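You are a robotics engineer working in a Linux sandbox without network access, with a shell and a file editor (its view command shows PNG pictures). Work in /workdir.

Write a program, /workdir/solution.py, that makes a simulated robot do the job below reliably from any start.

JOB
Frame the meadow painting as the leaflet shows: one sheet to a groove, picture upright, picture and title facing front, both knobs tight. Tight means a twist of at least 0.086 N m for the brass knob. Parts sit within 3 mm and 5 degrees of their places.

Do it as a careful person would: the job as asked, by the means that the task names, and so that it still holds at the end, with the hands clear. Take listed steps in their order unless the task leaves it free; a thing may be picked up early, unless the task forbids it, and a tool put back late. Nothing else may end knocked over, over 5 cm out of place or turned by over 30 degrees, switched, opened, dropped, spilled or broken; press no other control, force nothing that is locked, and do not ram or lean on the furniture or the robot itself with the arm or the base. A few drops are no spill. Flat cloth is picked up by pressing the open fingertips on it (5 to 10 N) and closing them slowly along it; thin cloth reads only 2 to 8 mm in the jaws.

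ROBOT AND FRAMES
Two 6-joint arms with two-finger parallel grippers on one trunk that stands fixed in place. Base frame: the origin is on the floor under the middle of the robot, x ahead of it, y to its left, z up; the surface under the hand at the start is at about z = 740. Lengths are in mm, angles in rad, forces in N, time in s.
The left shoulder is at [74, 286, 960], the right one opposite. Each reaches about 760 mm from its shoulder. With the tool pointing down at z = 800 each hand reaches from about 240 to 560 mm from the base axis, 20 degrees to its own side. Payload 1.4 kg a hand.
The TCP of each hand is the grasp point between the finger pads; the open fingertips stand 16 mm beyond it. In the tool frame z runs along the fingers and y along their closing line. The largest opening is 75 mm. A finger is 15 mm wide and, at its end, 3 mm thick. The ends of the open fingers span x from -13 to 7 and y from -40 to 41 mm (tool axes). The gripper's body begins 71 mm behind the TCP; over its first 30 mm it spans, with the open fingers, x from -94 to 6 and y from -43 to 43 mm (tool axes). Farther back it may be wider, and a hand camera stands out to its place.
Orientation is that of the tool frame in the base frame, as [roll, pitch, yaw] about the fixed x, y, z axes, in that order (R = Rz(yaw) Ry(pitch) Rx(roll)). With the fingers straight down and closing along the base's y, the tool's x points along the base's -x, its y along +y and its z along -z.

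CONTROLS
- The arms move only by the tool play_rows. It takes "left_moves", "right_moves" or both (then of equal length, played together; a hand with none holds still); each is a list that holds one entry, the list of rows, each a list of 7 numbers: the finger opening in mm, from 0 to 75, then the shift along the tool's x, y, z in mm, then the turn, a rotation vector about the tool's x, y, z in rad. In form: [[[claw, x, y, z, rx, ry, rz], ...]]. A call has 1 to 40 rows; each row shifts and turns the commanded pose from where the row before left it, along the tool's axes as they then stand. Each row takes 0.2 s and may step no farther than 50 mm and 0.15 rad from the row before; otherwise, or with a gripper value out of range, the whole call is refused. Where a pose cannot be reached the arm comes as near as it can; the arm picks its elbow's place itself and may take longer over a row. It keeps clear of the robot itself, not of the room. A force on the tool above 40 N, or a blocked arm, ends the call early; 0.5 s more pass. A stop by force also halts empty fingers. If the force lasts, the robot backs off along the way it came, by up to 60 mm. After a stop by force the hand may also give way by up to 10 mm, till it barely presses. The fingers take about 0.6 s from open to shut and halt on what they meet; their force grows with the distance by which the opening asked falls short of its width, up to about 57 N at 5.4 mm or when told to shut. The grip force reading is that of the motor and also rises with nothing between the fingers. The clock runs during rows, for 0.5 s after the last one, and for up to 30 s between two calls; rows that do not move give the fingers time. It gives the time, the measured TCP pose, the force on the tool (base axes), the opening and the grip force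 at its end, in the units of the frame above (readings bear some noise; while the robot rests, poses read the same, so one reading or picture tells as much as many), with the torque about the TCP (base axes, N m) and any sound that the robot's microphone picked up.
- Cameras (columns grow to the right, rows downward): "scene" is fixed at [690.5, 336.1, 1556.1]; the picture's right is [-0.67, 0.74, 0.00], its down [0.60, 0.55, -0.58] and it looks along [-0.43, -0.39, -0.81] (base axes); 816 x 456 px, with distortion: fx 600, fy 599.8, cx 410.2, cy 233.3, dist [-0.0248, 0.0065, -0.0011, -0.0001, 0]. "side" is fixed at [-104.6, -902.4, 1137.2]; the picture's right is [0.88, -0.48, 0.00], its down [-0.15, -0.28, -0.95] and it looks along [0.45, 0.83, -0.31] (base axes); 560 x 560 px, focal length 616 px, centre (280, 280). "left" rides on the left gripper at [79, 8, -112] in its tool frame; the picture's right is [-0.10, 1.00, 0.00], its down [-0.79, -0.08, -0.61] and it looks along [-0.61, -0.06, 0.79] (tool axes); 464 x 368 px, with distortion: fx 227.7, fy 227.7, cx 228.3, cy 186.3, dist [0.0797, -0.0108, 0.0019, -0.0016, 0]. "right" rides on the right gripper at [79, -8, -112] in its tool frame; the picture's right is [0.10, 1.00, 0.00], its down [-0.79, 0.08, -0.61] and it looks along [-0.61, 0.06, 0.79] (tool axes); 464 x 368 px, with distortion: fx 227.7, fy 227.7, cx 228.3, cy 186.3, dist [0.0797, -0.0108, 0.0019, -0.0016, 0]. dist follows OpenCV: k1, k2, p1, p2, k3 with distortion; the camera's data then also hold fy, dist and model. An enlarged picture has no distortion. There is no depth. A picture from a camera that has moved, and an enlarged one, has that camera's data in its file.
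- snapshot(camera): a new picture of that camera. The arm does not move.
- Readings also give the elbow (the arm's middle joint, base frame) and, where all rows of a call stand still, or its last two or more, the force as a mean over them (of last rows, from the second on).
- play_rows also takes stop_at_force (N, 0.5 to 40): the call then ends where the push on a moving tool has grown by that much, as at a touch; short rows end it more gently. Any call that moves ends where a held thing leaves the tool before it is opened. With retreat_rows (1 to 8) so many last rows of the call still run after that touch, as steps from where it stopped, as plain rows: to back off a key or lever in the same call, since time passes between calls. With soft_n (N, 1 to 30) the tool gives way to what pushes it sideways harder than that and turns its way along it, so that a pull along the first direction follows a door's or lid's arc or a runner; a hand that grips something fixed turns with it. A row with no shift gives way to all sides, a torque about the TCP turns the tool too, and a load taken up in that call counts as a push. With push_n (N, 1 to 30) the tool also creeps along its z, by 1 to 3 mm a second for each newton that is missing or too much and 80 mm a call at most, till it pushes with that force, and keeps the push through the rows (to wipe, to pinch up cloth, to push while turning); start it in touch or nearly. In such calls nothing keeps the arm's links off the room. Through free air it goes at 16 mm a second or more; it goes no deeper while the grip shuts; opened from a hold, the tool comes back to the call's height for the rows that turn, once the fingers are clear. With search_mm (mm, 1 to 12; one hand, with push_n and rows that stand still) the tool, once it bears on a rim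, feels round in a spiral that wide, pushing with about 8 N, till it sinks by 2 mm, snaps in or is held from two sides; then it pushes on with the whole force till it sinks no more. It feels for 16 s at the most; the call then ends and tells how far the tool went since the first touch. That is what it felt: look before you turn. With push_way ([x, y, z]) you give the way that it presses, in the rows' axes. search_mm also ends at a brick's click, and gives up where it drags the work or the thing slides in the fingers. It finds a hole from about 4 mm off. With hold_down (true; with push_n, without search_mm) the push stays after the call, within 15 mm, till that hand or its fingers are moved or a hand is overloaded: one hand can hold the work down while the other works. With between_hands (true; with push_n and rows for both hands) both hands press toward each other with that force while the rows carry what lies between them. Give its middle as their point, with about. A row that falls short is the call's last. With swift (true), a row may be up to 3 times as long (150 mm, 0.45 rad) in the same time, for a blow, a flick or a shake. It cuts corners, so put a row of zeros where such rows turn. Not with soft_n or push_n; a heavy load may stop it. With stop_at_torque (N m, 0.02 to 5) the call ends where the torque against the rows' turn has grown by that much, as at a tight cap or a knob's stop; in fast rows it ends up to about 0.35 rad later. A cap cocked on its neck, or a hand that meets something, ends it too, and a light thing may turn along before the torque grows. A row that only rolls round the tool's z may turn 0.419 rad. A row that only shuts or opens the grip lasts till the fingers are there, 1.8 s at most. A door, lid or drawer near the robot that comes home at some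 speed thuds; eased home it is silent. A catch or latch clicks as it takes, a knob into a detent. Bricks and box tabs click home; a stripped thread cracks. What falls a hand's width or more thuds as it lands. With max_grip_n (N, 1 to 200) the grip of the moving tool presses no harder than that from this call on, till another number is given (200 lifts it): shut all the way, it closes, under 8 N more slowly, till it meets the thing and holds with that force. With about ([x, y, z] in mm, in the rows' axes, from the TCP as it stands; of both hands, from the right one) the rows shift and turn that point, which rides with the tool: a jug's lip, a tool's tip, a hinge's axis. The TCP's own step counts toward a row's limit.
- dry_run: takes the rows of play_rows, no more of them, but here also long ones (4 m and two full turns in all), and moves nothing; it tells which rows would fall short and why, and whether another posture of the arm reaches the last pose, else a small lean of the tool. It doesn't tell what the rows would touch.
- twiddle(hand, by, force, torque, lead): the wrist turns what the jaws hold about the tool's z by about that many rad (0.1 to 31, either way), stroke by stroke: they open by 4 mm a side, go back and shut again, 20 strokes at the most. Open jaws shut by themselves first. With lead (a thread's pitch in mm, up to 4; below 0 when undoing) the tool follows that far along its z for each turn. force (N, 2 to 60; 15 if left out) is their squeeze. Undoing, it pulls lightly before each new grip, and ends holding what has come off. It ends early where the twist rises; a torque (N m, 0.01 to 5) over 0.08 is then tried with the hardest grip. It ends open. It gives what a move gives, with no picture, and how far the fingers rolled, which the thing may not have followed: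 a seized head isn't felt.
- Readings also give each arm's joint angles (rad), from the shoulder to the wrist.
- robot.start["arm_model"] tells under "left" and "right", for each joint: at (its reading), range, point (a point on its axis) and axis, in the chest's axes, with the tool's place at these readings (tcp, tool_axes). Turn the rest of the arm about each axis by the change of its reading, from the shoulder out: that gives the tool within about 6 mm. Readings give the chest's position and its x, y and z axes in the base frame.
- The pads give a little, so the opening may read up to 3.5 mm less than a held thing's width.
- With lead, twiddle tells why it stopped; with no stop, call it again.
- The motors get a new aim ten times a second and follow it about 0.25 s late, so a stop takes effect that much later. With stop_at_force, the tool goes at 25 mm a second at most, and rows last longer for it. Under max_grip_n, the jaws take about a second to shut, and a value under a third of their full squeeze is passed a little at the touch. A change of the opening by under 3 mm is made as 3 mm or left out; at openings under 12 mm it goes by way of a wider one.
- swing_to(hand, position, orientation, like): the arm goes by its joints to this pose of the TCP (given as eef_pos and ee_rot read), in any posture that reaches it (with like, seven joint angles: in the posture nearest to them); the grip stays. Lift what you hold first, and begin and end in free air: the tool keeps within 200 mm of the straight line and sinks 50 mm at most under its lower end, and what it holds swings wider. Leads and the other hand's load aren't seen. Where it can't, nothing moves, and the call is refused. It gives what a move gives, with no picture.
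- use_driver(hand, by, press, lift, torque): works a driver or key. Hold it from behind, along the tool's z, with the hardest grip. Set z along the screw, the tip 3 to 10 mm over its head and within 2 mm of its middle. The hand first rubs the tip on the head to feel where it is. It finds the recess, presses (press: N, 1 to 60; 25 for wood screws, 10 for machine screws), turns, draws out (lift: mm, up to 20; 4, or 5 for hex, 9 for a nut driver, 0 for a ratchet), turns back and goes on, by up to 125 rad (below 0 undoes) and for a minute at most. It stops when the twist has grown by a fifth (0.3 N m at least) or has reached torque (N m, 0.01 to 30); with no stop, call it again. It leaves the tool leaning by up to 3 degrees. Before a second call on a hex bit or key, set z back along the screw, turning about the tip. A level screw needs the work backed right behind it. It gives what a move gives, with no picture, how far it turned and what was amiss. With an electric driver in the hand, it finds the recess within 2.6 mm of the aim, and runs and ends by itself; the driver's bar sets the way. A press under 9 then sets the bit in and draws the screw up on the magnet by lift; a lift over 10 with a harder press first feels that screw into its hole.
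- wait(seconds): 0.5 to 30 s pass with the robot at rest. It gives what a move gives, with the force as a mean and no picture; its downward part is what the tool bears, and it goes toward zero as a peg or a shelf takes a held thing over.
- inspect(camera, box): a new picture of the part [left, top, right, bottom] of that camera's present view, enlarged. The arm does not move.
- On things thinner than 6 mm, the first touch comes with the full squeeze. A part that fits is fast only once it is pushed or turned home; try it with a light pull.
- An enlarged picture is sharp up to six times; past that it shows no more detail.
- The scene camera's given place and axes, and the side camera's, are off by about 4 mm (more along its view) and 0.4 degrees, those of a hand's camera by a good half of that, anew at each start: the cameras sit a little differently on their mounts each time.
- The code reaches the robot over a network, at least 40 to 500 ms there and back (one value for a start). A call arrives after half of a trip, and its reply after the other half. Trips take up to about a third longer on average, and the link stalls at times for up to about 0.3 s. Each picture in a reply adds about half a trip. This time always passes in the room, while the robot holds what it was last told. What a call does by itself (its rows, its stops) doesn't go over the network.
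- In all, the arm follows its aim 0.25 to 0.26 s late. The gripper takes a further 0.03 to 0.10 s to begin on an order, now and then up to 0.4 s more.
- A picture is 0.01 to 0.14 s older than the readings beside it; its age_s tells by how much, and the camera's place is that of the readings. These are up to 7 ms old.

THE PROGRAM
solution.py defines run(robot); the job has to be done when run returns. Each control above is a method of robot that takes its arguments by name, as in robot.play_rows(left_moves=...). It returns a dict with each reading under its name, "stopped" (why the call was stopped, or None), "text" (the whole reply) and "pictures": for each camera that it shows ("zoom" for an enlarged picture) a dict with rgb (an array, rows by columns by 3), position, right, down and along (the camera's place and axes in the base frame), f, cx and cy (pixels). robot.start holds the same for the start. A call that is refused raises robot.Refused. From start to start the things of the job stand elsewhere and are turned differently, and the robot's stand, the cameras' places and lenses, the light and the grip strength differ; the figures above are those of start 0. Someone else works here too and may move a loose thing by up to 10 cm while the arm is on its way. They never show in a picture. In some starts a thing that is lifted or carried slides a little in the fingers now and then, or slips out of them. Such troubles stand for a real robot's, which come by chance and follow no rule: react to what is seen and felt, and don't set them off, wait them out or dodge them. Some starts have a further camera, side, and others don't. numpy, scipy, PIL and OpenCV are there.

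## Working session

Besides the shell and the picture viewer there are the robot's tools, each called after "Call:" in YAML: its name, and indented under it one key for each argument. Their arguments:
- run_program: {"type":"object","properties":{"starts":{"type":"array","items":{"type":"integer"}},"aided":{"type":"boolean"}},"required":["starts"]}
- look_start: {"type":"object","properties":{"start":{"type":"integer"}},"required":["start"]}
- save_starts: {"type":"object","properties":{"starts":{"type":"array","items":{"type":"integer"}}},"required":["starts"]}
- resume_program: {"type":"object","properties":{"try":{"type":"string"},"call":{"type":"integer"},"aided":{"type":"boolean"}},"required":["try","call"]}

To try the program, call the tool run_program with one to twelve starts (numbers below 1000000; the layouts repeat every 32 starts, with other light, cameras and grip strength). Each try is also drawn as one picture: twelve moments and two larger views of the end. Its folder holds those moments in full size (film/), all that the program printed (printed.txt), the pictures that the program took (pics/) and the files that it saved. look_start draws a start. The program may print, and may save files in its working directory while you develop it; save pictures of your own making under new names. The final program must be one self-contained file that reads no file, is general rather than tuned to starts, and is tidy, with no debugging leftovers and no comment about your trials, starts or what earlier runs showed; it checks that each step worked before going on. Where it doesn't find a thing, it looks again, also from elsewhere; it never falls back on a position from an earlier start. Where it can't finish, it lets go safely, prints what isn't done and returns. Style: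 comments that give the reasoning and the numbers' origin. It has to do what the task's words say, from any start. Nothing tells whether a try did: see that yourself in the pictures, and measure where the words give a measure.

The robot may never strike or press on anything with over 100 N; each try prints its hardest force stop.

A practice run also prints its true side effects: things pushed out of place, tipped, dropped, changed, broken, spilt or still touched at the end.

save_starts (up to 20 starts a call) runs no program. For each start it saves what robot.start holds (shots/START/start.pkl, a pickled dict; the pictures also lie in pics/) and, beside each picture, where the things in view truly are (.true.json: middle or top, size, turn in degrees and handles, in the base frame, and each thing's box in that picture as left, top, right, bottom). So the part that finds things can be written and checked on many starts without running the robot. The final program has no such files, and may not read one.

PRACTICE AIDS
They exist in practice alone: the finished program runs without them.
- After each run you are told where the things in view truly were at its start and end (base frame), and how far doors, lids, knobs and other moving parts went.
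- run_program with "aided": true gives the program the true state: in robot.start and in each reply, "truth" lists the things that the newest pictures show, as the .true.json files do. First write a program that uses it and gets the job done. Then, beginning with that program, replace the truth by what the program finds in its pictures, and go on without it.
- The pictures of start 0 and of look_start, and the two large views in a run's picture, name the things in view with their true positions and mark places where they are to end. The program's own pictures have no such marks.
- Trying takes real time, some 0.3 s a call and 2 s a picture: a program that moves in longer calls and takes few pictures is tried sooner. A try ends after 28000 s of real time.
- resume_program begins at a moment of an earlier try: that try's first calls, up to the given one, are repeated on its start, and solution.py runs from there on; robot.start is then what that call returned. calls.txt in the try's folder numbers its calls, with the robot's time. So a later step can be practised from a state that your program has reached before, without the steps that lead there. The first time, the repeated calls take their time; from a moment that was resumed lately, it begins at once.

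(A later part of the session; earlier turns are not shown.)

```bash
cd /workdir; wc -l dev/src/*.py dev/*.py; cat dev/src/a_geom.py dev/src/b_shapes.py
```

```text
   209 dev/src/a_geom.py
   124 dev/src/b_shapes.py
   240 dev/src/c_vision.py
   154 dev/src/d_kin.py
   121 dev/src/e_grasps.py
   296 dev/src/f_bench.py
   261 dev/src/g_worker.py
   357 dev/src/i_job.py
    76 dev/dv.py
    88 dev/hooks.py
   110 dev/lib0.py
    18 dev/ml.py
    16 dev/mont.py
    30 dev/off.py
    54 dev/probe1.py
    17 dev/probe2.py
    20 dev/run1.py
    20 dev/run2.py
    12 dev/run3.py
     3 dev/sub.py
    18 dev/t1.py
     7 dev/t10.py
    25 dev/t11.py
    25 dev/t12.py
    12 dev/t13.py
    10 dev/t14.py
    14 dev/t15.py
    22 dev/t16.py
    12 dev/t17.py
    17 dev/t2.py
    73 dev/t3.py
     8 dev/t4.py
    11 dev/t5.py
     7 dev/t6.py
    16 dev/t7.py
    31 dev/t8.py
    33 dev/t9.py
  2567 total
import copy
import functools
import itertools

import cv2
import numpy as np
from scipy.optimize import least_squares
from scipy.sparse.csgraph import dijkstra
from scipy.spatial import ConvexHull, cKDTree
from scipy.spatial.distance import cdist
from scipy.spatial.transform import Rotation

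DEG = np.pi / 180
X, Y, Z = np.eye(3)


# ---------------------------------------------------------------------------
# Rigid poses: 4 x 4 matrices or stacks of them, lengths in mm
# ---------------------------------------------------------------------------

def rot(vector):
    if np.ndim(vector) > 1:
        return Rotation.from_rotvec(vector).as_matrix()
    return cv2.Rodrigues(np.asarray(vector, float))[0]


def rotvec(matrix):
    return Rotation.from_matrix(matrix[..., :3, :3]).as_rotvec()


def frame(rotation=np.eye(3), position=(0, 0, 0)):
    pose = np.zeros(np.shape(rotation)[:-2] + (4, 4))
    pose[..., :3, :3], pose[..., :3, 3], pose[..., 3, 3] = rotation, position, 1
    return pose


def shift(x=0.0, y=0.0, z=0.0):
    return frame(position=(x, y, z))


def turn(axis, degrees):
    return frame(rot(np.asarray(axis) * degrees * DEG))


def inv(pose):
    back = np.swapaxes(pose[..., :3, :3], -1, -2)
    return frame(back, -(back @ pose[..., :3, 3:])[..., 0])


def twist(six):
    return frame(rot(six[..., 3:]), six[..., :3])


def untwist(pose):
    return np.concatenate([pose[..., :3, 3], rotvec(pose)], axis=-1)


def rigid(pose):
    """The pose without the rounding errors that products with inverses would blow up."""
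    return twist(untwist(pose))


def carry(pose, points):
    """The points as moved by the pose; by a stack of poses, one set of points for each."""
    offset = pose[:3, 3] if pose.ndim == 2 else pose[..., None, :3, 3]
    return np.asarray(points, float) @ np.swapaxes(pose[..., :3, :3], -1, -2) + offset


def unit(vector):
    return vector / np.linalg.norm(vector, axis=-1, keepdims=True)


def heading(pose):
    """Turn about the vertical in degrees."""
    return np.arctan2(pose[1, 0], pose[0, 0]) / DEG


def lean(pose):
    """Angle between the pose's z and the vertical in degrees."""
    return np.arccos(np.clip(pose[2, 2], -1, 1)) / DEG


def level(x, y, z, degrees=0.0):
    return shift(x, y, z) @ turn(Z, degrees)


def apart(a, b):
    """Distance (mm) and angle (degrees) between two poses."""
    six = untwist(inv(a) @ b)
    return np.linalg.norm(six[:3]), np.linalg.norm(six[3:]) / DEG


def blend(a, b, part):
    """The pose that lies `part` of the straight way from a to b."""
    return frame(a[:3, :3] @ rot(part * rotvec(inv(a) @ b)), a[:3, 3] + part * (b[:3, 3] - a[:3, 3]))


def spread(mm, degrees):
    """Square root of a pose's covariance, from standard deviations along and about its own axes."""
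    return np.diag(np.r_[np.broadcast_to(mm, 3), np.broadcast_to(degrees, 3) * DEG])


class Shape:
    """A body as the cameras see it (edges, round outlines) and as it blocks (convex solids)."""

    def __init__(self):
        self.edges, self.rods, self.balls, self.solids, self.corners = [], [], [], [], np.zeros((0, 3))

    def solid(self, points):
        hull = ConvexHull(points)
        self.solids.append(np.unique(hull.equations.round(6), axis=0))
        self.corners = np.r_[self.corners, np.asarray(points, float)[hull.vertices]]
        return self

    def line(self, *points):
        self.edges += [(a, b) for a, b in zip(points, points[1:])]
        return self

    def block(self, xs, ys, zs):
        return self.solid(list(itertools.product(xs, ys, zs)))

    def box(self, xs, ys, zs):
        for z in zs:
            self.rim(xs, ys, z)
        for x, y in itertools.product(xs, ys):
            self.line((x, y, zs[0]), (x, y, zs[1]))
        return self.block(xs, ys, zs)

    def rim(self, xs, ys, z):
        (a, b), (c, d) = xs, ys
        return self.line((a, c, z), (b, c, z), (b, d, z), (a, d, z), (a, c, z))

    def tenon(self, x, y, depth, chamfer=1.5):
        """A tenon of these half widths under the origin."""
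        self.box((-x, x), (-y, y), (chamfer - depth, 0)).rim((chamfer - x, x - chamfer), (chamfer - y, y - chamfer), -depth)
        return self.solid([(a * (x - less), b * (y - less), chamfer - depth - less)
                           for a, b, less in itertools.product((-1, 1), (-1, 1), (0, chamfer))])

    def profile(self, outline, ys):
        """Edges of an outline in x and z that is drawn out along y."""
        for y in ys:
            self.line(*[(x, y, z) for x, z in outline + outline[:1]])
        for x, z in outline:
            self.line((x, ys[0], z), (x, ys[1], z))
        return self

    def ring(self, x, y, z, radius, sides=16):
        # The chords straddle the circle, so that on average they lie on it.
        reach = radius * 1.5 / (0.5 + np.cos(np.pi / sides))
        angles = np.linspace(0, 2 * np.pi, sides + 1)
        return self.line(*[(x + reach * np.cos(a), y + reach * np.sin(a), z) for a in angles])

    def rod(self, x, y, zs, radius):
        self.rods.append((x, y, zs, radius))
        angles = np.arange(12) * np.pi / 6
        return self.solid([(x + radius * np.cos(a), y + radius * np.sin(a), z) for a in angles for z in zs])

    def ball(self, middle, radius):
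        self.balls.append((np.array(middle, float), radius))
        ways = np.array([w for w in itertools.product((-1, 0, 1), repeat=3) if any(w)], float)
        return self.solid(middle + 0.97 * radius * unit(ways))

    def outline(self, eye):
        """All straight edges, and the outlines that the rods and balls have for an eye at that place."""
        edges = list(self.edges)
        for middle, radius in self.balls:
            across = np.linalg.svd([eye - middle])[2][1:]
            angles = np.linspace(0, 2 * np.pi, 17)
            rim = middle + 1.01 * radius * np.c_[np.cos(angles), np.sin(angles)] @ across
            edges += zip(rim, rim[1:])
        for x, y, zs, radius in self.rods:
            to_eye = eye[:2] - (x, y)
            far = np.linalg.norm(to_eye)
            if far > 1.5 * radius:
                for side in (-1, 1):
                    a = np.arctan2(to_eye[1], to_eye[0]) + side * np.arccos(radius / far)
                    edges.append([(x + radius * np.cos(a), y + radius * np.sin(a), z) for z in zs])
        return np.array(edges, float).reshape(-1, 2, 3)

    def hides(self, points, eye, grow=-0.15):
        """Which of the points lie behind this body for the eye (all in the body's frame)."""
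        hidden = np.zeros(len(points), bool)
        for planes in self.solids:
            outside = points @ planes[:, :3].T + planes[:, 3] - grow
            rate = (eye - points) @ planes[:, :3].T
            cut = -outside / np.where(np.abs(rate) < 1e-9, 1e-9, rate)
            enter = np.where(rate <= -1e-9, cut, 0).max(axis=1)
            leave = np.where(rate > -1e-9, cut, 1).min(axis=1)
            hidden |= (leave > np.maximum(enter, 0)) & (enter < 1)
        return hidden

    def gap(self, points):
        """Distance of each point from this body (a lower bound; below 0 inside)."""
        beyond = points - np.clip(points, self.corners.min(axis=0), self.corners.max(axis=0))
        gap = np.sqrt(np.einsum("...k,...k->...", beyond, beyond))
        near = gap < 60
        faces = np.min([(p[:, :3] @ points[near].T + p[:, 3:]).max(axis=0) for p in self.solids], axis=0)
        gap[near] = np.where(gap[near] > 0, np.maximum(gap[near], faces), faces)
        return gap

    def beads(self, spacing=12):
        """Points on the corners and along the edges."""
        runs = [np.linspace(a, b, int(np.linalg.norm(np.subtract(a, b)) / spacing) + 2) for a, b in self.edges]
        points = np.concatenate([self.corners] + runs)
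        return points[np.unique(np.round(points / 5), axis=0, return_index=True)[1]]


def span(middle, size):
    return middle - size / 2, middle + size / 2


# ---------------------------------------------------------------------------
# The kit, measured in enlarged pictures. All bodies have x toward the back of
# the frame, y to its left and z up.
# ---------------------------------------------------------------------------

TABLE_Z = 740.0
FOOT_Z, BOARD_Z, RACK_Z = 762.0, 761.0, 749.0  # top faces, which hold the origins of these three
FRAME_X = 14.0  # plane of the frame on the foot
POST_Y = 64.0
POST_HEIGHT, STUD_HEIGHT = 157.0, 28.0
POST_TENON, RAIL_TENON, TITLE_TENON = 16.0, 10.0, 8.0
RAIL_LENGTH = 100.6
RAIL_FLOOR = 14.0  # the sheets stand on the floor of the bottom rail's channel
GROOVE_PITCH, GROOVE_WIDTH = 6.2, 3.1
SHEET_WIDTH, SHEET_HEIGHT = 112.0, 148.0
TOP_HEIGHT = 20.0
THREAD, PITCH = 4.6, 0.8  # a knob slides down its stud to this height; from there on it is screwed
SHEETS = ["backing board", "meadow painting", "window mount", "clear pane"]  # from the rear groove to the front one
POSTS, KNOBS = ["first upright", "second upright"], ["first knob", "second knob"]


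def foot_shape():
    shape = Shape().box(span(0, 96), span(0, 190), (-20, 0))
    for side in (-1, 1):
        shape.rim(span(FRAME_X, 22.8), span(side * POST_Y, 12.8), 0)
    return shape.rim(span(FRAME_X, 10.8), span(0, 60.8), 0).rim(span(-29, 8.8), span(0, 40.8), 0)


def board_shape():
    shape = Shape().box(span(0, 190), span(0, 260), (-20.7, 0))
    return shape.rim(span(0, 8.8), span(85, 40.8), 0).rim(span(45, 10.8), span(-65, 60.8), 0)


def rack_shape():
    shape = Shape().box(span(0, 160), span(0, 280), (-8, 0))
    for x, y, side in itertools.product((-50, 52), (-70, 70), (-1, 1)):
        shape.box(span(x + side * 5.5, 8), span(y, 80), (0, 22))
    return shape


def post_shape():
    """Origin on the shoulder above the tenon; the grooves face +y."""
    shape, top = Shape(), POST_HEIGHT
    shape.block((-16, 16), (-7, 7), (0, top)).tenon(11, 6, POST_TENON)
    shape.rod(0, 0, (top, top + STUD_HEIGHT - 1), 2.4).rim((-16, 16), (-7, 7), top)
    shape.line((-16, 13, 0), (-16, -7, 0), (16, -7, 0), (16, 13, 0))
    walls = [-16] + [k * GROOVE_PITCH + s * GROOVE_WIDTH / 2 for k in (-1.5, -0.5, 0.5, 1.5) for s in (-1, 1)] + [16]
    for a, b in zip(walls[::2], walls[1::2]):
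        # The last 4 mm of each rib are bevelled as a lead-in for the sheets.
        shape.block((a, b), (7, 13), (0, top - 2)).line((a, 13, top - 4), (a, 13, 0), (b, 13, 0), (b, 13, top - 4))
    return shape.line((-16, -7, 0), (-16, -7, top)).line((16, -7, 0), (16, -7, top))


def rail_shape():
    """Origin on the shoulder above the tenon."""
    ys = span(0, RAIL_LENGTH)
    half = [(16, 0), (16, 20), (11.7, 20), (11.7, RAIL_FLOOR)]
    shape = Shape().profile(half + [(-x, z) for x, z in half[::-1]], ys).tenon(5, 30, RAIL_TENON)
    return shape.block((-16, 16), ys, (0, RAIL_FLOOR)).block((-16, -11.7), ys, (0, 20)).block((11.7, 16), ys, (0, 20))


def top_shape():
    """Origin under the middle. The channel for the sheets is on the underside, out of sight."""
    shape = Shape().box(span(0, 32), span(0, 142), (0, TOP_HEIGHT))
    return shape.ring(0, -POST_Y, TOP_HEIGHT, 3.15, 8).ring(0, POST_Y, TOP_HEIGHT, 3.15, 8)


def title_shape():
    """Origin on the shoulder above the tenon; the plate is on the sloping face."""
    section, ys = [(-8, 0), (8, 0), (8, 16), (0, 16), (-8, 2)], span(0, 68)
    shape = Shape().profile(section, ys).solid([(x, y, z) for x, z in section for y in ys])
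    low, high = (-7.5, 3.5), (-1.1, 14.8)
    shape.line(*[(x, y, z) for (x, z), y in ((low, -31), (low, 31), (high, 31), (high, -31), (low, -31))])
    return shape.tenon(4, 20, TITLE_TENON)


def knob_shape():
    """Origin under the middle: a knurled collar with a ball on it."""
    return Shape().rod(0, 0, (1.5, 10), 8.9).ring(0, 0, 10, 8.9).ball((0, 0, 15.3), 6.3)


def sheet_shape():
    """Origin under the middle of the lower edge."""
    return Shape().box((-1, 1), span(0, SHEET_WIDTH), (0, SHEET_HEIGHT))


def leaflet_shape():
    """Origin under the lower edge of its sheet, which leans back by 30 degrees."""
    shape = Shape().line((0, -210, 0), (0, 210, 0), (153, 210, 265), (153, -210, 265), (0, -210, 0))
    return shape.solid([(x, y, z) for x, z in ((0, 0), (153, 265), (193, 0)) for y in (-210, 210)])


# The slab that the arms stand on, the mast behind them, and the table.
SURROUNDINGS = (Shape().block((-80, 166), span(0, 870), (795, 864)).block((-100, 30), span(0, 120), (860, 1800))
                .block((0, 2000), span(0, 3000), (TABLE_Z - 300, TABLE_Z)))

SHAPES = {"leaflet": leaflet_shape(), "foot": foot_shape(), "board": board_shape(), "rack": rack_shape(),
          "bottom rail": rail_shape(), "top rail": top_shape(), "title block": title_shape(),
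          **dict.fromkeys(POSTS, post_shape()), **dict.fromkeys(KNOBS, knob_shape()),
          **dict.fromkeys(SHEETS, sheet_shape())}

# Where the board and the rack keep their parts.
STORED = {POSTS[0]: ("board", shift(62, 85)), POSTS[1]: ("board", shift(62, 15)),
          KNOBS[0]: ("board", shift(-62, 105)), KNOBS[1]: ("board", shift(-62, 60)),
          "top rail": ("board", shift(-58, -45)),
          **{name: ("rack", shift(x, y)) for name, (x, y) in zip(SHEETS, [(52, -70), (52, 70), (-50, -70), (-50, 70)])}}


# A finger is a wedge with a straight edge at x = 6. Its sections: z, the x of the slanting edge, thickness.
FINGER = np.array([(16, -6, 3), (-8, -26, 6), (-26, -44, 10), (-42, -66, 16), (-56, -95, 21), (-71, -95, 21)], float)


@functools.lru_cache(maxsize=None)
def hand_shape(opening):
    """The hand without its camera, in the tool's frame; measured in side views."""
    shape = Shape()
    for side in (-1, 1):
        for pair in zip(FINGER, FINGER[1:]):
            shape.solid([(x, side * (opening / 2 + y), z) for z, far, thick in pair
                         for x, y in ((6, 0), (6, thick), (far, 0), (far, min(thick, 3 + thick / 3)))])
    shape.block((-95, 6), (-42, 42), (-93, -64)).block((-96, -73), (-14, 14), (-110, -93))
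    return shape.rod(-44, 0, (-198, -93), 30)
```

```bash
cd /workdir; cat dev/src/c_vision.py
```

```text
# ---------------------------------------------------------------------------
# Seeing: the edges of the shapes are fitted to the edges in the pictures
# ---------------------------------------------------------------------------

def camera_pose(data):
    axes = np.c_[data["right"], data["down"], data["along"]]
    return frame(Rotation.from_matrix(axes).as_matrix(), data["position"])


class Picture:
    """One picture, freed of distortion, with its edges sorted by direction."""

    BINS = 12

    def __init__(self, data):
        rgb = np.ascontiguousarray(data["rgb"])
        # OpenCV counts from the middle of the first pixel, the cameras from its corner.
        self.f, self.middle = data["f"], np.array([data["cx"], data["cy"]]) - 0.5
        if "dist" in data:
            def matrix(fy):
                return np.array([[self.f, 0, self.middle[0]], [0, fy, self.middle[1]], [0, 0, 1]])
            maps = cv2.initUndistortRectifyMap(matrix(data["fy"]), np.asarray(data["dist"], float), None,
                                               matrix(self.f), rgb.shape[1::-1], cv2.CV_32FC1)
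            rgb = cv2.remap(rgb, *maps, cv2.INTER_CUBIC, borderMode=cv2.BORDER_REPLICATE)
        self.rgb, self.size, self.pose = rgb, np.array(rgb.shape[1::-1]), camera_pose(data)
        # The root of the brightness gives edges in the shade the same weight as those in the light.
        self.tone = cv2.GaussianBlur(np.sqrt(rgb.astype(np.float32) * 255), (0, 0), 0.8)
        self._distances = None

    def pixels(self, points):
        return self.middle + self.f * points[..., :2] / np.maximum(points[..., 2:], 1.0)

    def rays(self, pixels):
        flat = (np.asarray(pixels, float) - self.middle) / self.f
        return np.concatenate([flat, np.ones_like(flat[..., :1])], axis=-1)

    def shows(self, pixels, border=3):
        return np.all((pixels >= border) & (pixels <= self.size - 1 - border), axis=-1)

    def sample(self, image, pixels):
        pixels = pixels.astype(np.float32)
        return cv2.remap(image, pixels[..., 0], pixels[..., 1], cv2.INTER_LINEAR, borderMode=cv2.BORDER_REPLICATE)

    def distances(self):
        """For each direction of the normal, every pixel's distance from the next such edge."""
        if self._distances is None:
            smooth = cv2.GaussianBlur(self.tone, (0, 0), 0.7)
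            gx, gy = (cv2.Sobel(smooth, cv2.CV_32F, *d) for d in ((1, 0), (0, 1)))
            xx, yy, xy = (gx * gx).sum(2), (gy * gy).sum(2), (gx * gy).sum(2)
            angle = 0.5 * np.arctan2(2 * xy, xx - yy)
            strength = np.sqrt(xx + yy) / 8
            floor = max(EDGE_FLOOR, 2.5 * float(np.median(strength)))
            dx, dy = ((strength * f(angle) * 50).astype(np.int16) for f in (np.cos, np.sin))
            found = cv2.Canny(dx, dy, floor * 50, floor * 100, L2gradient=True) > 0
            maps = []
            for k in range(self.BINS):
                alike = np.cos(2 * (angle - k * np.pi / self.BINS)) > np.cos(2 * 16 * DEG)
                far = cv2.distanceTransform((~(found & alike)).astype(np.uint8), cv2.DIST_L2, 3)
                maps.append(np.pad(np.minimum(far, 255), 1, constant_values=255))
            self._distances = np.array(maps, np.float32)
        return self._distances


EDGE_FLOOR = 1.6  # tone per pixel; the wood's grain stays under it
EDGE_TRUST = 0.5  # weight of an edge point; neighbours share their errors, so it counts as 1.4 pixels of noise


def place(poses, chain):
    """A chain is a list of poses and names of poses, each given in the frame of the one before."""
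    pose = np.eye(4)
    for link in chain:
        pose = pose @ (poses[link] if isinstance(link, str) else link)
    return pose


class View:
    """A picture, the chain of its camera, the bodies to fit (name: shape, chain) and those that only hide."""

    def __init__(self, picture, camera, bodies, screens=()):
        self.picture, self.camera, self.bodies, self.screens = picture, camera, bodies, list(screens)

    def trace(self, poses, spacing):
        """Pick points on all edges that this view should show."""
        picture, camera = self.picture, place(poses, self.camera)
        blockers = [(shape, inv(place(poses, chain)) @ camera, grow)
                    for group, grow in ((self.bodies.values(), -0.15), (self.screens, 0.6)) for shape, chain in group]
        self.points, names, normals = {}, [], []
        for name, (shape, chain) in self.bodies.items():
            to_camera = inv(camera) @ place(poses, chain)
            edges = shape.outline(inv(to_camera)[:3, 3])
            ends = carry(to_camera, edges)
            ahead = ends[..., 2].min(axis=1) > 15
            edges, depths, way = edges[ahead], ends[ahead, :, 2:], np.diff(picture.pixels(ends[ahead]), axis=1)[:, 0]
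            length = np.linalg.norm(way, axis=1)
            counts = np.where(length < 1.5, 0, np.clip(np.round(length / spacing), 1, 400)).astype(int)
            index = np.repeat(np.arange(len(edges)), counts)
            part = np.concatenate([(np.arange(n) + 0.5) / max(n, 1) for n in counts] + [[]])[:, None]
            # Spaced evenly in the picture, not along the edge.
            part = part * depths[index, 0] / (part * depths[index, 0] + (1 - part) * depths[index, 1])
            points = edges[index, 0] * (1 - part) + edges[index, 1] * part
            inside = picture.shows(picture.pixels(carry(to_camera, points)))
            points, index = points[inside], index[inside]
            seen, clear = carry(to_camera, points), np.ones(len(points), bool)
            for blocker, to_body, grow in blockers:
                clear[clear] = ~blocker.hides(carry(to_body, seen[clear]), to_body[:3, 3], grow)
            self.points[name] = points[clear]
            names += [name] * int(clear.sum())
            normals.append(unit(way[index[clear]])[:, ::-1] * (1, -1))
        self.names, self.normals = np.array(names), np.concatenate(normals)

    def project(self, poses):
        to_camera = inv(place(poses, self.camera))
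        return self.picture.pixels(np.concatenate(
            [carry(to_camera @ place(poses, chain), self.points[name]) for name, (_, chain) in self.bodies.items()]))

    def match(self, pixels, reach):
        """Offset along the normal from each point to the most fitting edge, and that edge's weight."""
        if not len(pixels):
            return np.zeros(0), np.zeros(0)
        steps = np.arange(-2 * reach - 2, 2 * reach + 2.1, 0.5)
        across = pixels[:, None] + steps[:, None] * self.normals[:, None]
        along = self.normals[:, None, ::-1] * (1, -1)
        tone = np.mean([self.picture.sample(self.picture.tone, across + t * along) for t in (-2, -1, 0, 1, 2)], axis=0)
        slope = np.linalg.norm(tone[:, 2:] - tone[:, :-2], axis=2)
        before, at, after = slope[:, :-2], slope[:, 1:-1], slope[:, 2:]
        steps = steps[2:-2]
        worth = at ** 2 / (at ** 2 + (2 * EDGE_FLOOR) ** 2)
        score = np.where((at >= before) & (at > after), worth * at ** 0.25, 0) * np.exp(-0.5 * (steps / reach) ** 2)
        row, best = np.arange(len(pixels)), score.argmax(axis=1)
        bend = np.minimum(before - 2 * at + after, -1e-6)[row, best]
        offset = steps[best] + 0.5 * np.clip(0.5 * (before - after)[row, best] / bend, -1, 1)
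        return offset, np.where(score[row, best] > 0, worth[row, best], 0)


class Fit:
    """Finds the free poses at which the views' bodies lie on the pictures' edges.

    `free` gives for each such pose the square root of its covariance, so that
    the unknowns z count in standard deviations and |z|^2 is their prior.
    """

    def __init__(self, poses, free, views):
        self.prior, self.views = poses, views
        self.free = {name: root[:, np.abs(root).any(axis=0)] for name, root in free.items()}
        ends = np.cumsum([0] + [root.shape[1] for root in self.free.values()])
        self.slots = {name: slice(a, b) for name, a, b in zip(self.free, ends, ends[1:])}
        self.z = np.zeros(ends[-1])
        self.covariance = np.eye(ends[-1])
        self.support, self.count = {}, {}

    def poses(self, z=None):
        z = self.z if z is None else z
        return {**self.prior, **{name: self.prior[name] @ twist(root @ z[self.slots[name]])
                                 for name, root in self.free.items()}}

    def __getitem__(self, name):
        return self.poses()[name]

    def linearise(self, views, spacing):
        """For each view, the pixels of its edge points and their derivatives by z."""
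        poses = self.poses()
        nudged = [self.poses(self.z + 1e-3 * step) for step in np.eye(len(self.z))]
        found = []
        for view in views:
            view.trace(poses, spacing)
            pixels = view.project(poses)
            found.append((pixels, np.stack([(view.project(p) - pixels) / 1e-3 for p in nudged], axis=2)))
        return found

    def search(self, view, samples=3000):
        """Anneal a swarm of guesses, from the doubt that is left down to about two pixels in this view."""
        random, ((pixels, rates),) = np.random.default_rng(0), self.linearise([view], 5)
        if len(pixels) < 6:
            return
        # A small body gets as many votes as a large one.
        _, body, counts = np.unique(view.names, return_inverse=True, return_counts=True)
        pick = random.random(len(pixels)) < 260 / len(counts) / counts[body]
        root, normals = np.linalg.cholesky(self.covariance), view.normals[pick]
        pixels, rates = pixels[pick], rates[pick] @ root
        bins = np.round(np.arctan2(normals[:, 1], normals[:, 0]) / np.pi * Picture.BINS).astype(int) % Picture.BINS
        _, sizes, modes = np.linalg.svd(rates.reshape(-1, len(self.z)) / np.sqrt(len(rates)), full_matrices=False)

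        def scores(swarm, width):
            u, v = (np.clip(pixels[:, k] + 1.5 + swarm @ rates[:, k].T, 0, view.picture.size[k] + 1).astype(int) for k in (0, 1))
            far = view.picture.distances()[bins, v, u]
            # A point that has left the picture speaks neither for nor against the guess.
            return np.where(far == 255, 0.2, 1 / (1 + (far / width) ** 2)).mean(axis=1) - 0.004 * (swarm ** 2).sum(axis=1)

        swarm = 1.2 * random.standard_normal((3 * samples, len(self.z))) * (np.arange(3 * samples) > 0)[:, None]
        width = max(2.0, sizes[0] / 7)
        for left in range(int(np.log(width / 1.5) / np.log(1.45)) + 2, -1, -1):
            ranked = swarm[np.argsort(-scores(swarm, width))]
            # Guesses that are nearly alike count once, so that rival solutions stay alive.
            cells = np.round(ranked[:samples // 2] @ modes.T * sizes / (2 * width))
            best = ranked[np.sort(np.unique(cells, axis=0, return_index=True)[1])[:8 + 8 * left]]
            stride = np.minimum(0.6, width / np.maximum(sizes, 1e-6))
            noise = random.standard_normal((samples, len(sizes))) * stride * random.uniform(0.2, 1.2, (samples, 1))
            swarm = np.r_[best, best[random.integers(len(best), size=samples)] + noise @ modes]
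            width = max(1.5, width / 1.45)
        self.z = self.z + root @ best[0]

    def refine(self, views, reaches=(3, 2, 1.5, 1.2)):
        """Robust Gauss-Newton steps on the distances from the points to the nearest edges."""
        for reach in reaches:
            found = self.linearise(views, 6)
            rate = np.concatenate([np.einsum("nk,nkd->nd", v.normals, r) for v, (_, r) in zip(views, found)])
            offset, worth = np.concatenate([v.match(p, reach) for v, (p, _) in zip(views, found)], axis=1)
            step = np.zeros(len(self.z))
            for _ in range(6):
                weight = EDGE_TRUST * worth / (1 + ((offset - rate @ step) / (0.5 * reach)) ** 2) ** 2
                information = np.eye(len(step)) + rate.T @ (rate * weight[:, None])
                step = np.linalg.solve(information, rate.T @ (weight * offset) - self.z)
            self.z = self.z + step
        self.covariance = np.linalg.inv(information)
        names = np.concatenate([view.names for view in views])
        met = (np.abs(offset - rate @ step) < 1.0) & (worth > 0.3)
        self.count = {name: int(met[names == name].sum()) for view in views for name in view.bodies}
        self.support = {name: count / max(1, (names == name).sum()) for name, count in self.count.items()}
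        return self

    def solve(self):
        """Take in the views one after the other, and keep the order that does best."""
        trials = []
        for views in itertools.permutations(self.views):
            trials.append(copy.copy(self))
            for k, view in enumerate(views):
                trials[-1].search(view)
                trials[-1].refine(views[:k + 1])
        return max(trials, key=Fit.score)

    def score(self):
        """Each body earns up to 60 for the share of its edges that were found."""
        return sum(share * min(self.count[name], 60) for name, share in self.support.items()) - 0.1 * self.z @ self.z

    def root(self, name):
        """Square root of the covariance that is left for a free pose."""
        slot = self.slots[name]
        return self.free[name] @ np.linalg.cholesky(self.covariance[slot, slot])
```

```bash
cd /workdir; cat dev/src/d_kin.py dev/src/e_grasps.py
```

```text
# ---------------------------------------------------------------------------
# The arms: where the readings put a hand, and where it truly is
# ---------------------------------------------------------------------------

HANDS = ["left", "right"]
JOINTS = [0, 1, 3, 4, 5, 6]  # the readings list seven joints; the third is a dummy
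LEVERS = np.array([450, 450, 350, 220, 180, 120])  # mm that the hand sweeps for a radian of each joint
MASSES = np.array([0, 1.3, 1.0, 0.45, 0.4, 0.8])  # kg of each link; only the pattern of the sag rests on them

# What parts the true hand from its readings, as typical value and spread. The rows: the joints' zero (rad), their
# sag (rad per N m), their play (rad), the place of the arm's base, and the place of the camera on the hand.
FLAWS = np.array([np.array([0, 0, 0, 2, 0, 0]) * DEG, np.array([0, 0.04, 0.04, 0.3, 0.5, 0]) * DEG,
                  np.array([0, 0, 0, 0.18, 0.15, 0.1]) * DEG, [10, 0, 0, 0, -0.9 * DEG, 0], np.zeros(6)])
FLAW_SPREAD = np.array([np.array([1, 1, 1, 2, 1.7, 2.5]) * DEG, np.array([0, 0.03, 0.05, 0.12, 0.4, 0]) * DEG,
                        np.array([0, 0, 0, 0.05, 0.1, 0.1]) * DEG, np.diag(spread((8, 4, 3), (0.3, 0.5, 0.1))),
                        np.diag(spread(2, 0.25))])


def wrap(angle):
    return (angle + np.pi) % (2 * np.pi) - np.pi


@functools.lru_cache(maxsize=None)
def hand_balls(opening):
    """Balls (x, y, z, radius) that fill the hand; the radii hold a margin that grows away from the fingertips."""
    balls = []
    for z in (14.5, 10, 5, 0, -6, -13, -21, -30, -40, -51, -63):
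        far, thick = (np.interp(-z, -FINGER[:, 0], FINGER[:, k]) for k in (1, 2))
        half = thick / 2
        for x in np.linspace(6 - half, far + half, int((6 - far) / (thick + 5)) + 2):
            balls += [(x, side * (opening / 2 + half), z, half + 0.8 + (14.5 - z) / 25) for side in (-1, 1)]
    balls += [(x, y, -78.5, 21) for x in (-82, -57, -32, -7) for y in (-29, -10, 10, 29)] + [(-84, 0, -100, 21)]
    balls += [(-44, 0, z, 36) for z in (-110, -140, -170)] + [(x, 0, -122, 17) for x in (0, 22, 44, 66)]
    return np.array(balls + [(88, y, -125, 25) for y in (-10, 10)])


class Arm:
    """A turret, three joints in one upright plane, and a yaw and a roll joint whose axes meet."""

    def __init__(self, start, hand):
        model = start["arm_model"][hand]
        chest = frame(np.array(start["chest axes"]).T, start["chest position"])
        self.hand = hand
        self.at, self.range = np.array(model["at"])[JOINTS], np.array(model["range"])[JOINTS]
        self.points = carry(chest, np.array(model["point"])[JOINTS])
        self.axes = unit(np.array(model["axis"])[JOINTS] @ chest[:3, :3].T)
        self.tool = chest @ frame(Rotation.from_matrix(np.array(model["tool_axes"]).T).as_matrix(), model["tcp"])
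        self.outward = np.cross(self.axes[1], Z)
        self.wrist = self.points[5] + self.axes[5] * ((self.points[4] - self.points[5]) @ self.axes[5])
        self.screws = frame(np.cross(np.eye(3), self.axes[:, None]), np.cross(self.points, self.axes))
        self.screws[:, 3, 3] = 0
        self.weights = np.r_[(self.points[:4] + self.points[1:5]) / 2, carry(self.tool, [(-44, 0, -166), (-30, 0, -90)])]
        # Balls that fill the links: number of the link, middle, radius.
        yaw_motor = self.points[4] + 15 * unit(self.points[4] - self.wrist)
        self.limbs = ([(k, self.points[k] + part * (self.points[k + 1] - self.points[k]), 55)
                       for k in (1, 2) for part in (0, 0.25, 0.5, 0.75)] + [(2, self.points[3], 48), (3, yaw_motor, 48)])
        self.flaws = FLAWS
        self.slack = np.eye(4)  # what the last picture showed of the true pose beyond the flaws
        self.aim = self.reading(start)  # the commanded pose, from which the rows count
        self.joints = self.goal = self.inverse(self.aim)[0]  # as read and as last asked for
        self.trim = np.zeros(3)  # added to the command, against the joints' softness and friction
        data = start["pictures"][hand]
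        self.eye = inv(self.aim) @ camera_pose(data)
        self.lens = data["f"], np.array([data["cx"], data["cy"]]), np.array(data["rgb"].shape[1::-1])
        self.claw = self.opening = min(75, round(start[hand + "_gripper_width"]))  # as commanded and as read

    def reading(self, reply):
        return frame(Rotation.from_euler("xyz", reply[self.hand + "_ee_rot"]).as_matrix(), reply[self.hand + "_eef_pos"])

    def links(self, joints):
        """How each link has moved from the model's own posture."""
        angle = (joints - self.at)[..., None, None]
        links = np.eye(4) + np.sin(angle) * self.screws + (1 - np.cos(angle)) * (self.screws @ self.screws)
        for k in range(1, 6):
            links[..., k, :, :] = links[..., k - 1, :, :] @ links[..., k, :, :]
        return links

    def forward(self, joints):
        """The tool's pose as it would be read."""
        return self.links(joints)[..., 5, :, :] @ self.tool

    def inverse(self, poses):
        """Joint angles (elbow up) for a stack of poses as read; NaN where a pose is out of reach."""
        moved = np.reshape(poses, (-1, 4, 4)) @ inv(self.tool)
        base, normal, yaw, roll = self.points[0], self.axes[1], self.axes[4], self.axes[5]
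        wrist = moved[:, :3, :3] @ self.wrist + moved[:, :3, 3] - base
        swing = np.arctan2(wrist @ normal, wrist @ self.outward)
        back = rot(-swing[:, None] * Z)
        rest = back @ moved[:, :3, :3]

        def flat(vector):  # in the arm's plane, a joint's turn is a product of complex numbers
            return vector @ Z + 1j * (vector @ self.outward)

        straight = np.cross(yaw, normal) * np.sign(np.cross(yaw, normal) @ roll)
        aside = np.cross(yaw, straight)
        lean_out = np.arcsin(np.clip(rest @ roll @ aside, -1, 1)) - np.arcsin(roll @ aside)
        pitch = np.angle(flat(rest @ roll) / flat(straight))
        upper, lower, palm = (flat(b - a) for a, b in zip(self.points[1:4], [*self.points[2:4], self.wrist]))
        reach = flat(np.einsum("nij,nj->ni", back, wrist)) - flat(self.points[1] - base) - palm * np.exp(1j * pitch)
        cosine = (np.abs(reach) ** 2 - abs(upper) ** 2 - abs(lower) ** 2) / (2 * abs(upper) * abs(lower))
        elbow = np.arccos(np.where(np.abs(cosine) < 1, cosine, np.nan)) - np.angle(lower / upper)
        shoulder = wrap(np.angle(reach) - np.angle(upper + lower * np.exp(1j * np.nan_to_num(elbow))))
        rest = rotvec(rot(-lean_out[:, None] * yaw) @ rot(-pitch[:, None] * normal) @ rest)
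        turns = np.c_[swing * np.sign(self.axes[0, 2]), shoulder, elbow, pitch - shoulder - elbow, lean_out,
                      rest @ roll]
        middle = self.range.mean(axis=1)
        return middle + wrap(self.at + turns - middle)

    def room(self, joints):
        """How far (rad) the joints are from their nearest end; below 0 if past it or out of reach."""
        # A straight elbow and a wrist yawed all the way are singular, so these ends count as nearer.
        low, high = self.range[:, 0] + (0, 0, 0.45, 0, 0.15, 0), self.range[:, 1] - (0, 0, 0, 0, 0.15, 0)
        return np.nan_to_num(np.minimum(joints - low, high - joints).min(axis=-1), nan=-1.0)

    def bend(self, joints, flaws):
        """By how much the true joints differ from their readings."""
        links = self.links(joints)
        points, weights = (np.einsum("...kij,kj->...ki", links[..., :3, :3], p) + links[..., :3, 3]
                           for p in (self.points, self.weights))
        axes = np.einsum("...kij,kj->...ki", links[..., :3, :3], self.axes)
        beyond = np.triu(np.ones((6, 6))) * MASSES
        moments = (beyond @ weights - beyond.sum(axis=1)[:, None] * points) / 1000
        torque = (np.cross(moments, -9.81 * Z) * axes).sum(axis=-1)
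        return flaws[0] + flaws[1] * torque + flaws[2] * np.tanh(torque / 0.15)

    def stand(self, flaws):
        base = shift(*self.points[0])
        return base @ twist(flaws[3]) @ inv(base)

    def model(self, joints, flaws):
        """The tool's true pose, if the arm has these flaws."""
        return self.stand(flaws) @ self.forward(joints + self.bend(joints, flaws))

    def pose(self, joints=None):
        return self.slack @ self.model(self.joints if joints is None else joints, self.flaws)

    def camera(self):
        """The camera's true pose in the tool's frame."""
        return self.eye @ twist(self.flaws[4])

    def solve(self, poses):
        """The joint readings at which the tool truly has these poses."""
        bent = self.inverse(inv(self.slack @ self.stand(self.flaws)) @ poses)
        joints = bent - self.bend(bent, self.flaws)
        return bent - self.bend(joints, self.flaws)

    def balls(self, joints, tool_balls):
        """Middles, for each posture, and radii of the balls on the links and on the tool."""
        links = self.stand(self.flaws) @ self.links(joints + self.bend(joints, self.flaws))
        limbs = np.stack([links[:, k, :3, :3] @ middle + links[:, k, :3, 3] for k, middle, _ in self.limbs], axis=1)
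        middles = np.concatenate([limbs, carry(self.slack @ links[:, 5] @ self.tool, tool_balls[:, :3])], axis=1)
        return middles, np.r_[[radius for _, _, radius in self.limbs], tool_balls[:, 3]]


# ---------------------------------------------------------------------------
# How each part may be held, and where it belongs
# ---------------------------------------------------------------------------

class Grasps:
    """Poses of the tool in a part's frame, with the width between the pads and a cost for being awkward."""

    def __init__(self, tools=(), widths=(), costs=(), fits=()):
        self.tools, self.widths = np.reshape(tools, (-1, 4, 4)), np.reshape(widths, -1)
        self.costs, self.fits = np.reshape(costs, -1), np.reshape(fits, -1).astype(bool)

    def __getitem__(self, pick):
        return Grasps(self.tools[pick], self.widths[pick], self.costs[pick], self.fits[pick])

    def add(self, spots, closing, width, tilts, toward=-Z, cost=0.0, fits=True):
        """The fingertips reach as far as the spots. Flat pads let the tool tilt only about their closing line.

        `fits` tells whether the part can be put in its place from such a hold, or only be carried.
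        """
        for spot, sign, tilt in itertools.product(np.array(spots, float), (1, -1), tilts):
            along = rot(closing * tilt * DEG) @ toward
            axes = np.c_[np.cross(sign * closing, along), sign * closing, along]
            pad, tips = axes @ (-2, 0, 9), np.array([(-6, 0, 16), (6, 0, 16)]) @ axes.T
            tool = frame(axes, spot - pad + toward * (pad @ toward - (tips @ toward).max()))
            self.tools, self.widths = np.r_[self.tools, [tool]], np.r_[self.widths, width]
            self.costs = np.r_[self.costs, cost + abs(tilt) / 60 + np.linalg.norm(spot[:2]) / 100]
            self.fits = np.r_[self.fits, fits]
        return self


TILTS = range(-60, 61, 10)
SHEET_HOLD = 14.0  # so deep the fingers reach over a sheet's upper edge


def post_grasps():
    grasps = Grasps()
    for closing, width, across in ((X, 32, Y), (Y, 20, X)):
        grasps.add([(0, 3, POST_HEIGHT - 26)], closing, width, TILTS, cost=0.3 * closing[1])
        for side, z in itertools.product((-1, 1), (50, 90, 130)):
            grasps.add([(0, 3, z) + 9 * side * across], closing, width, range(-45, 46, 15), side * across, cost=1.0)
    return grasps


def rail_grasps():
    grasps = Grasps().add([(0, y, 7) for y in (-25, 0, 25)], X, 32, range(-40, 41, 10))
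    for side in (-1, 1):
        # For a rail on its side: from that side, at an end, where the tenon is not in the way.
        grasps.add([(3 * side, y, 10) for y in (-43, 43)], Z, 20, range(-45, 46, 15), -side * X, fits=False)
    return grasps


def title_grasps():
    # By its ends; tilted away from the plate's side, the hand would stand in the frame.
    grasps = Grasps().add([(0, 0, 2.5)], Y, 68, range(-70, -34, 5))
    grasps.add([(1, 0, 1)], Y, 68, range(-30, 41, 15), fits=False)
    for side in (-1, 1):
        grasps.add([(-5 * side, 0, 6.5)], Y, 68, range(-30, 31, 15), -side * X, fits=False)
    return grasps


def knob_grasps():
    grasps = Grasps()
    for angle in range(0, 180, 20):
        grasps.add([(0, 0, 2)], rot(Z * angle * DEG) @ X, 18, range(-40, 41, 10))
    return grasps


GRASPS = {
    # One finger goes into a mortise, the other round the foot's end.
    "foot": Grasps().add([(FRAME_X, side * 82.7, -6) for side in (-1, 1)], Y, 24.6, range(-40, 41, 10)),
    "bottom rail": rail_grasps(), "title block": title_grasps(),
    "top rail": Grasps().add([(0, y, 4) for y in (-45, -22, 0, 22, 45)], X, 32, TILTS),
    **dict.fromkeys(POSTS, post_grasps()), **dict.fromkeys(KNOBS, knob_grasps()),
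    **dict.fromkeys(SHEETS, Grasps().add([(0, y, SHEET_HEIGHT - SHEET_HOLD) for y in (-42, -22, 0, 22, 42)], X, 2,
                                         range(-80, 81, 10)))}

STROKE_HOLDS = [Grasps().add([(0, 0, 2)], X, 18, [tilt])[0] for tilt in sorted(range(-40, 41, 10), key=abs)]
SMALL = KNOBS + ["title block"]  # too small for two hands
BOARD_SPOTS = [(-62, 80, 0), (-50, 20, 0), (0, 30, 0), (-20, -40, 0)]  # on the board, clear of its slots

FLIP = turn(Z, 180)
TOP_Z = POST_HEIGHT + TOP_HEIGHT
# Each part's place in the foot's frame. The first upright and the first knob go to the right.
SEATS = {POSTS[0]: shift(FRAME_X, -POST_Y), POSTS[1]: shift(FRAME_X, POST_Y) @ FLIP, "bottom rail": shift(FRAME_X),
         **{name: shift(FRAME_X + (1.5 - k) * GROOVE_PITCH, 0, RAIL_FLOOR) for k, name in enumerate(SHEETS)},
         "top rail": shift(FRAME_X, 0, POST_HEIGHT),
         KNOBS[0]: shift(FRAME_X, -POST_Y, TOP_Z), KNOBS[1]: shift(FRAME_X, POST_Y, TOP_Z), "title block": shift(-29)}
# How far a part slides into its seat: the length of the tenon, the groove or the stud.
DEPTHS = {**dict.fromkeys(POSTS, POST_TENON), **dict.fromkeys(SHEETS, POST_HEIGHT - RAIL_FLOOR), "bottom rail": RAIL_TENON,
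          "top rail": STUD_HEIGHT, **dict.fromkeys(KNOBS, STUD_HEIGHT - TOP_HEIGHT), "title block": TITLE_TENON}

# The hand does not fit between the uprights, so it leans to the front with the bottom rail, which rolls over
# its front edge into the slot when it is let go.
RAIL_ROLL = 38.0


def ways(name):
    """Each way into a part's seat, as poses in the foot's frame: from where it waits to where the hand lets go."""
    seat = SEATS[name]
    above = shift(z=DEPTHS[name] + 12) @ seat
    if name in SHEETS:
        # The studs leave a sheet only 5 mm a side, so it waits in front of them. The fingers are thicker than the
        # gap to the next sheet, so they let go early, and the groove guides the sheet the rest of the way.
        return [np.array([shift(-30) @ above, above, shift(z=80) @ seat, shift(z=SHEET_HOLD + 2.5) @ seat])]
    if name in KNOBS:
        return [np.array([above, shift(z=THREAD) @ seat]) @ turn(Z, angle) for angle in range(0, 360, 40)]
    found = np.array([above, blend(above, seat, 0.5), seat])
    if name == "bottom rail":
        rolled = seat @ shift(-18.6, 0, 0.5) @ turn(Y, -RAIL_ROLL) @ shift(16)
        found = np.array([shift(-42, 0, 45) @ rolled, shift(z=45) @ rolled, rolled])
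    return [found, found @ FLIP] if name.endswith("rail") else [found]


def open_width(name, width):
    """The opening on the way to and from a part: 3 mm a side in the foot's mortise, else up to 7.

    A sheet may lean either way in the rack, by 5 mm at its top.
    """
    return np.minimum(width + (7 if name == "foot" else 30 if name in SHEETS else 14), 75)
```

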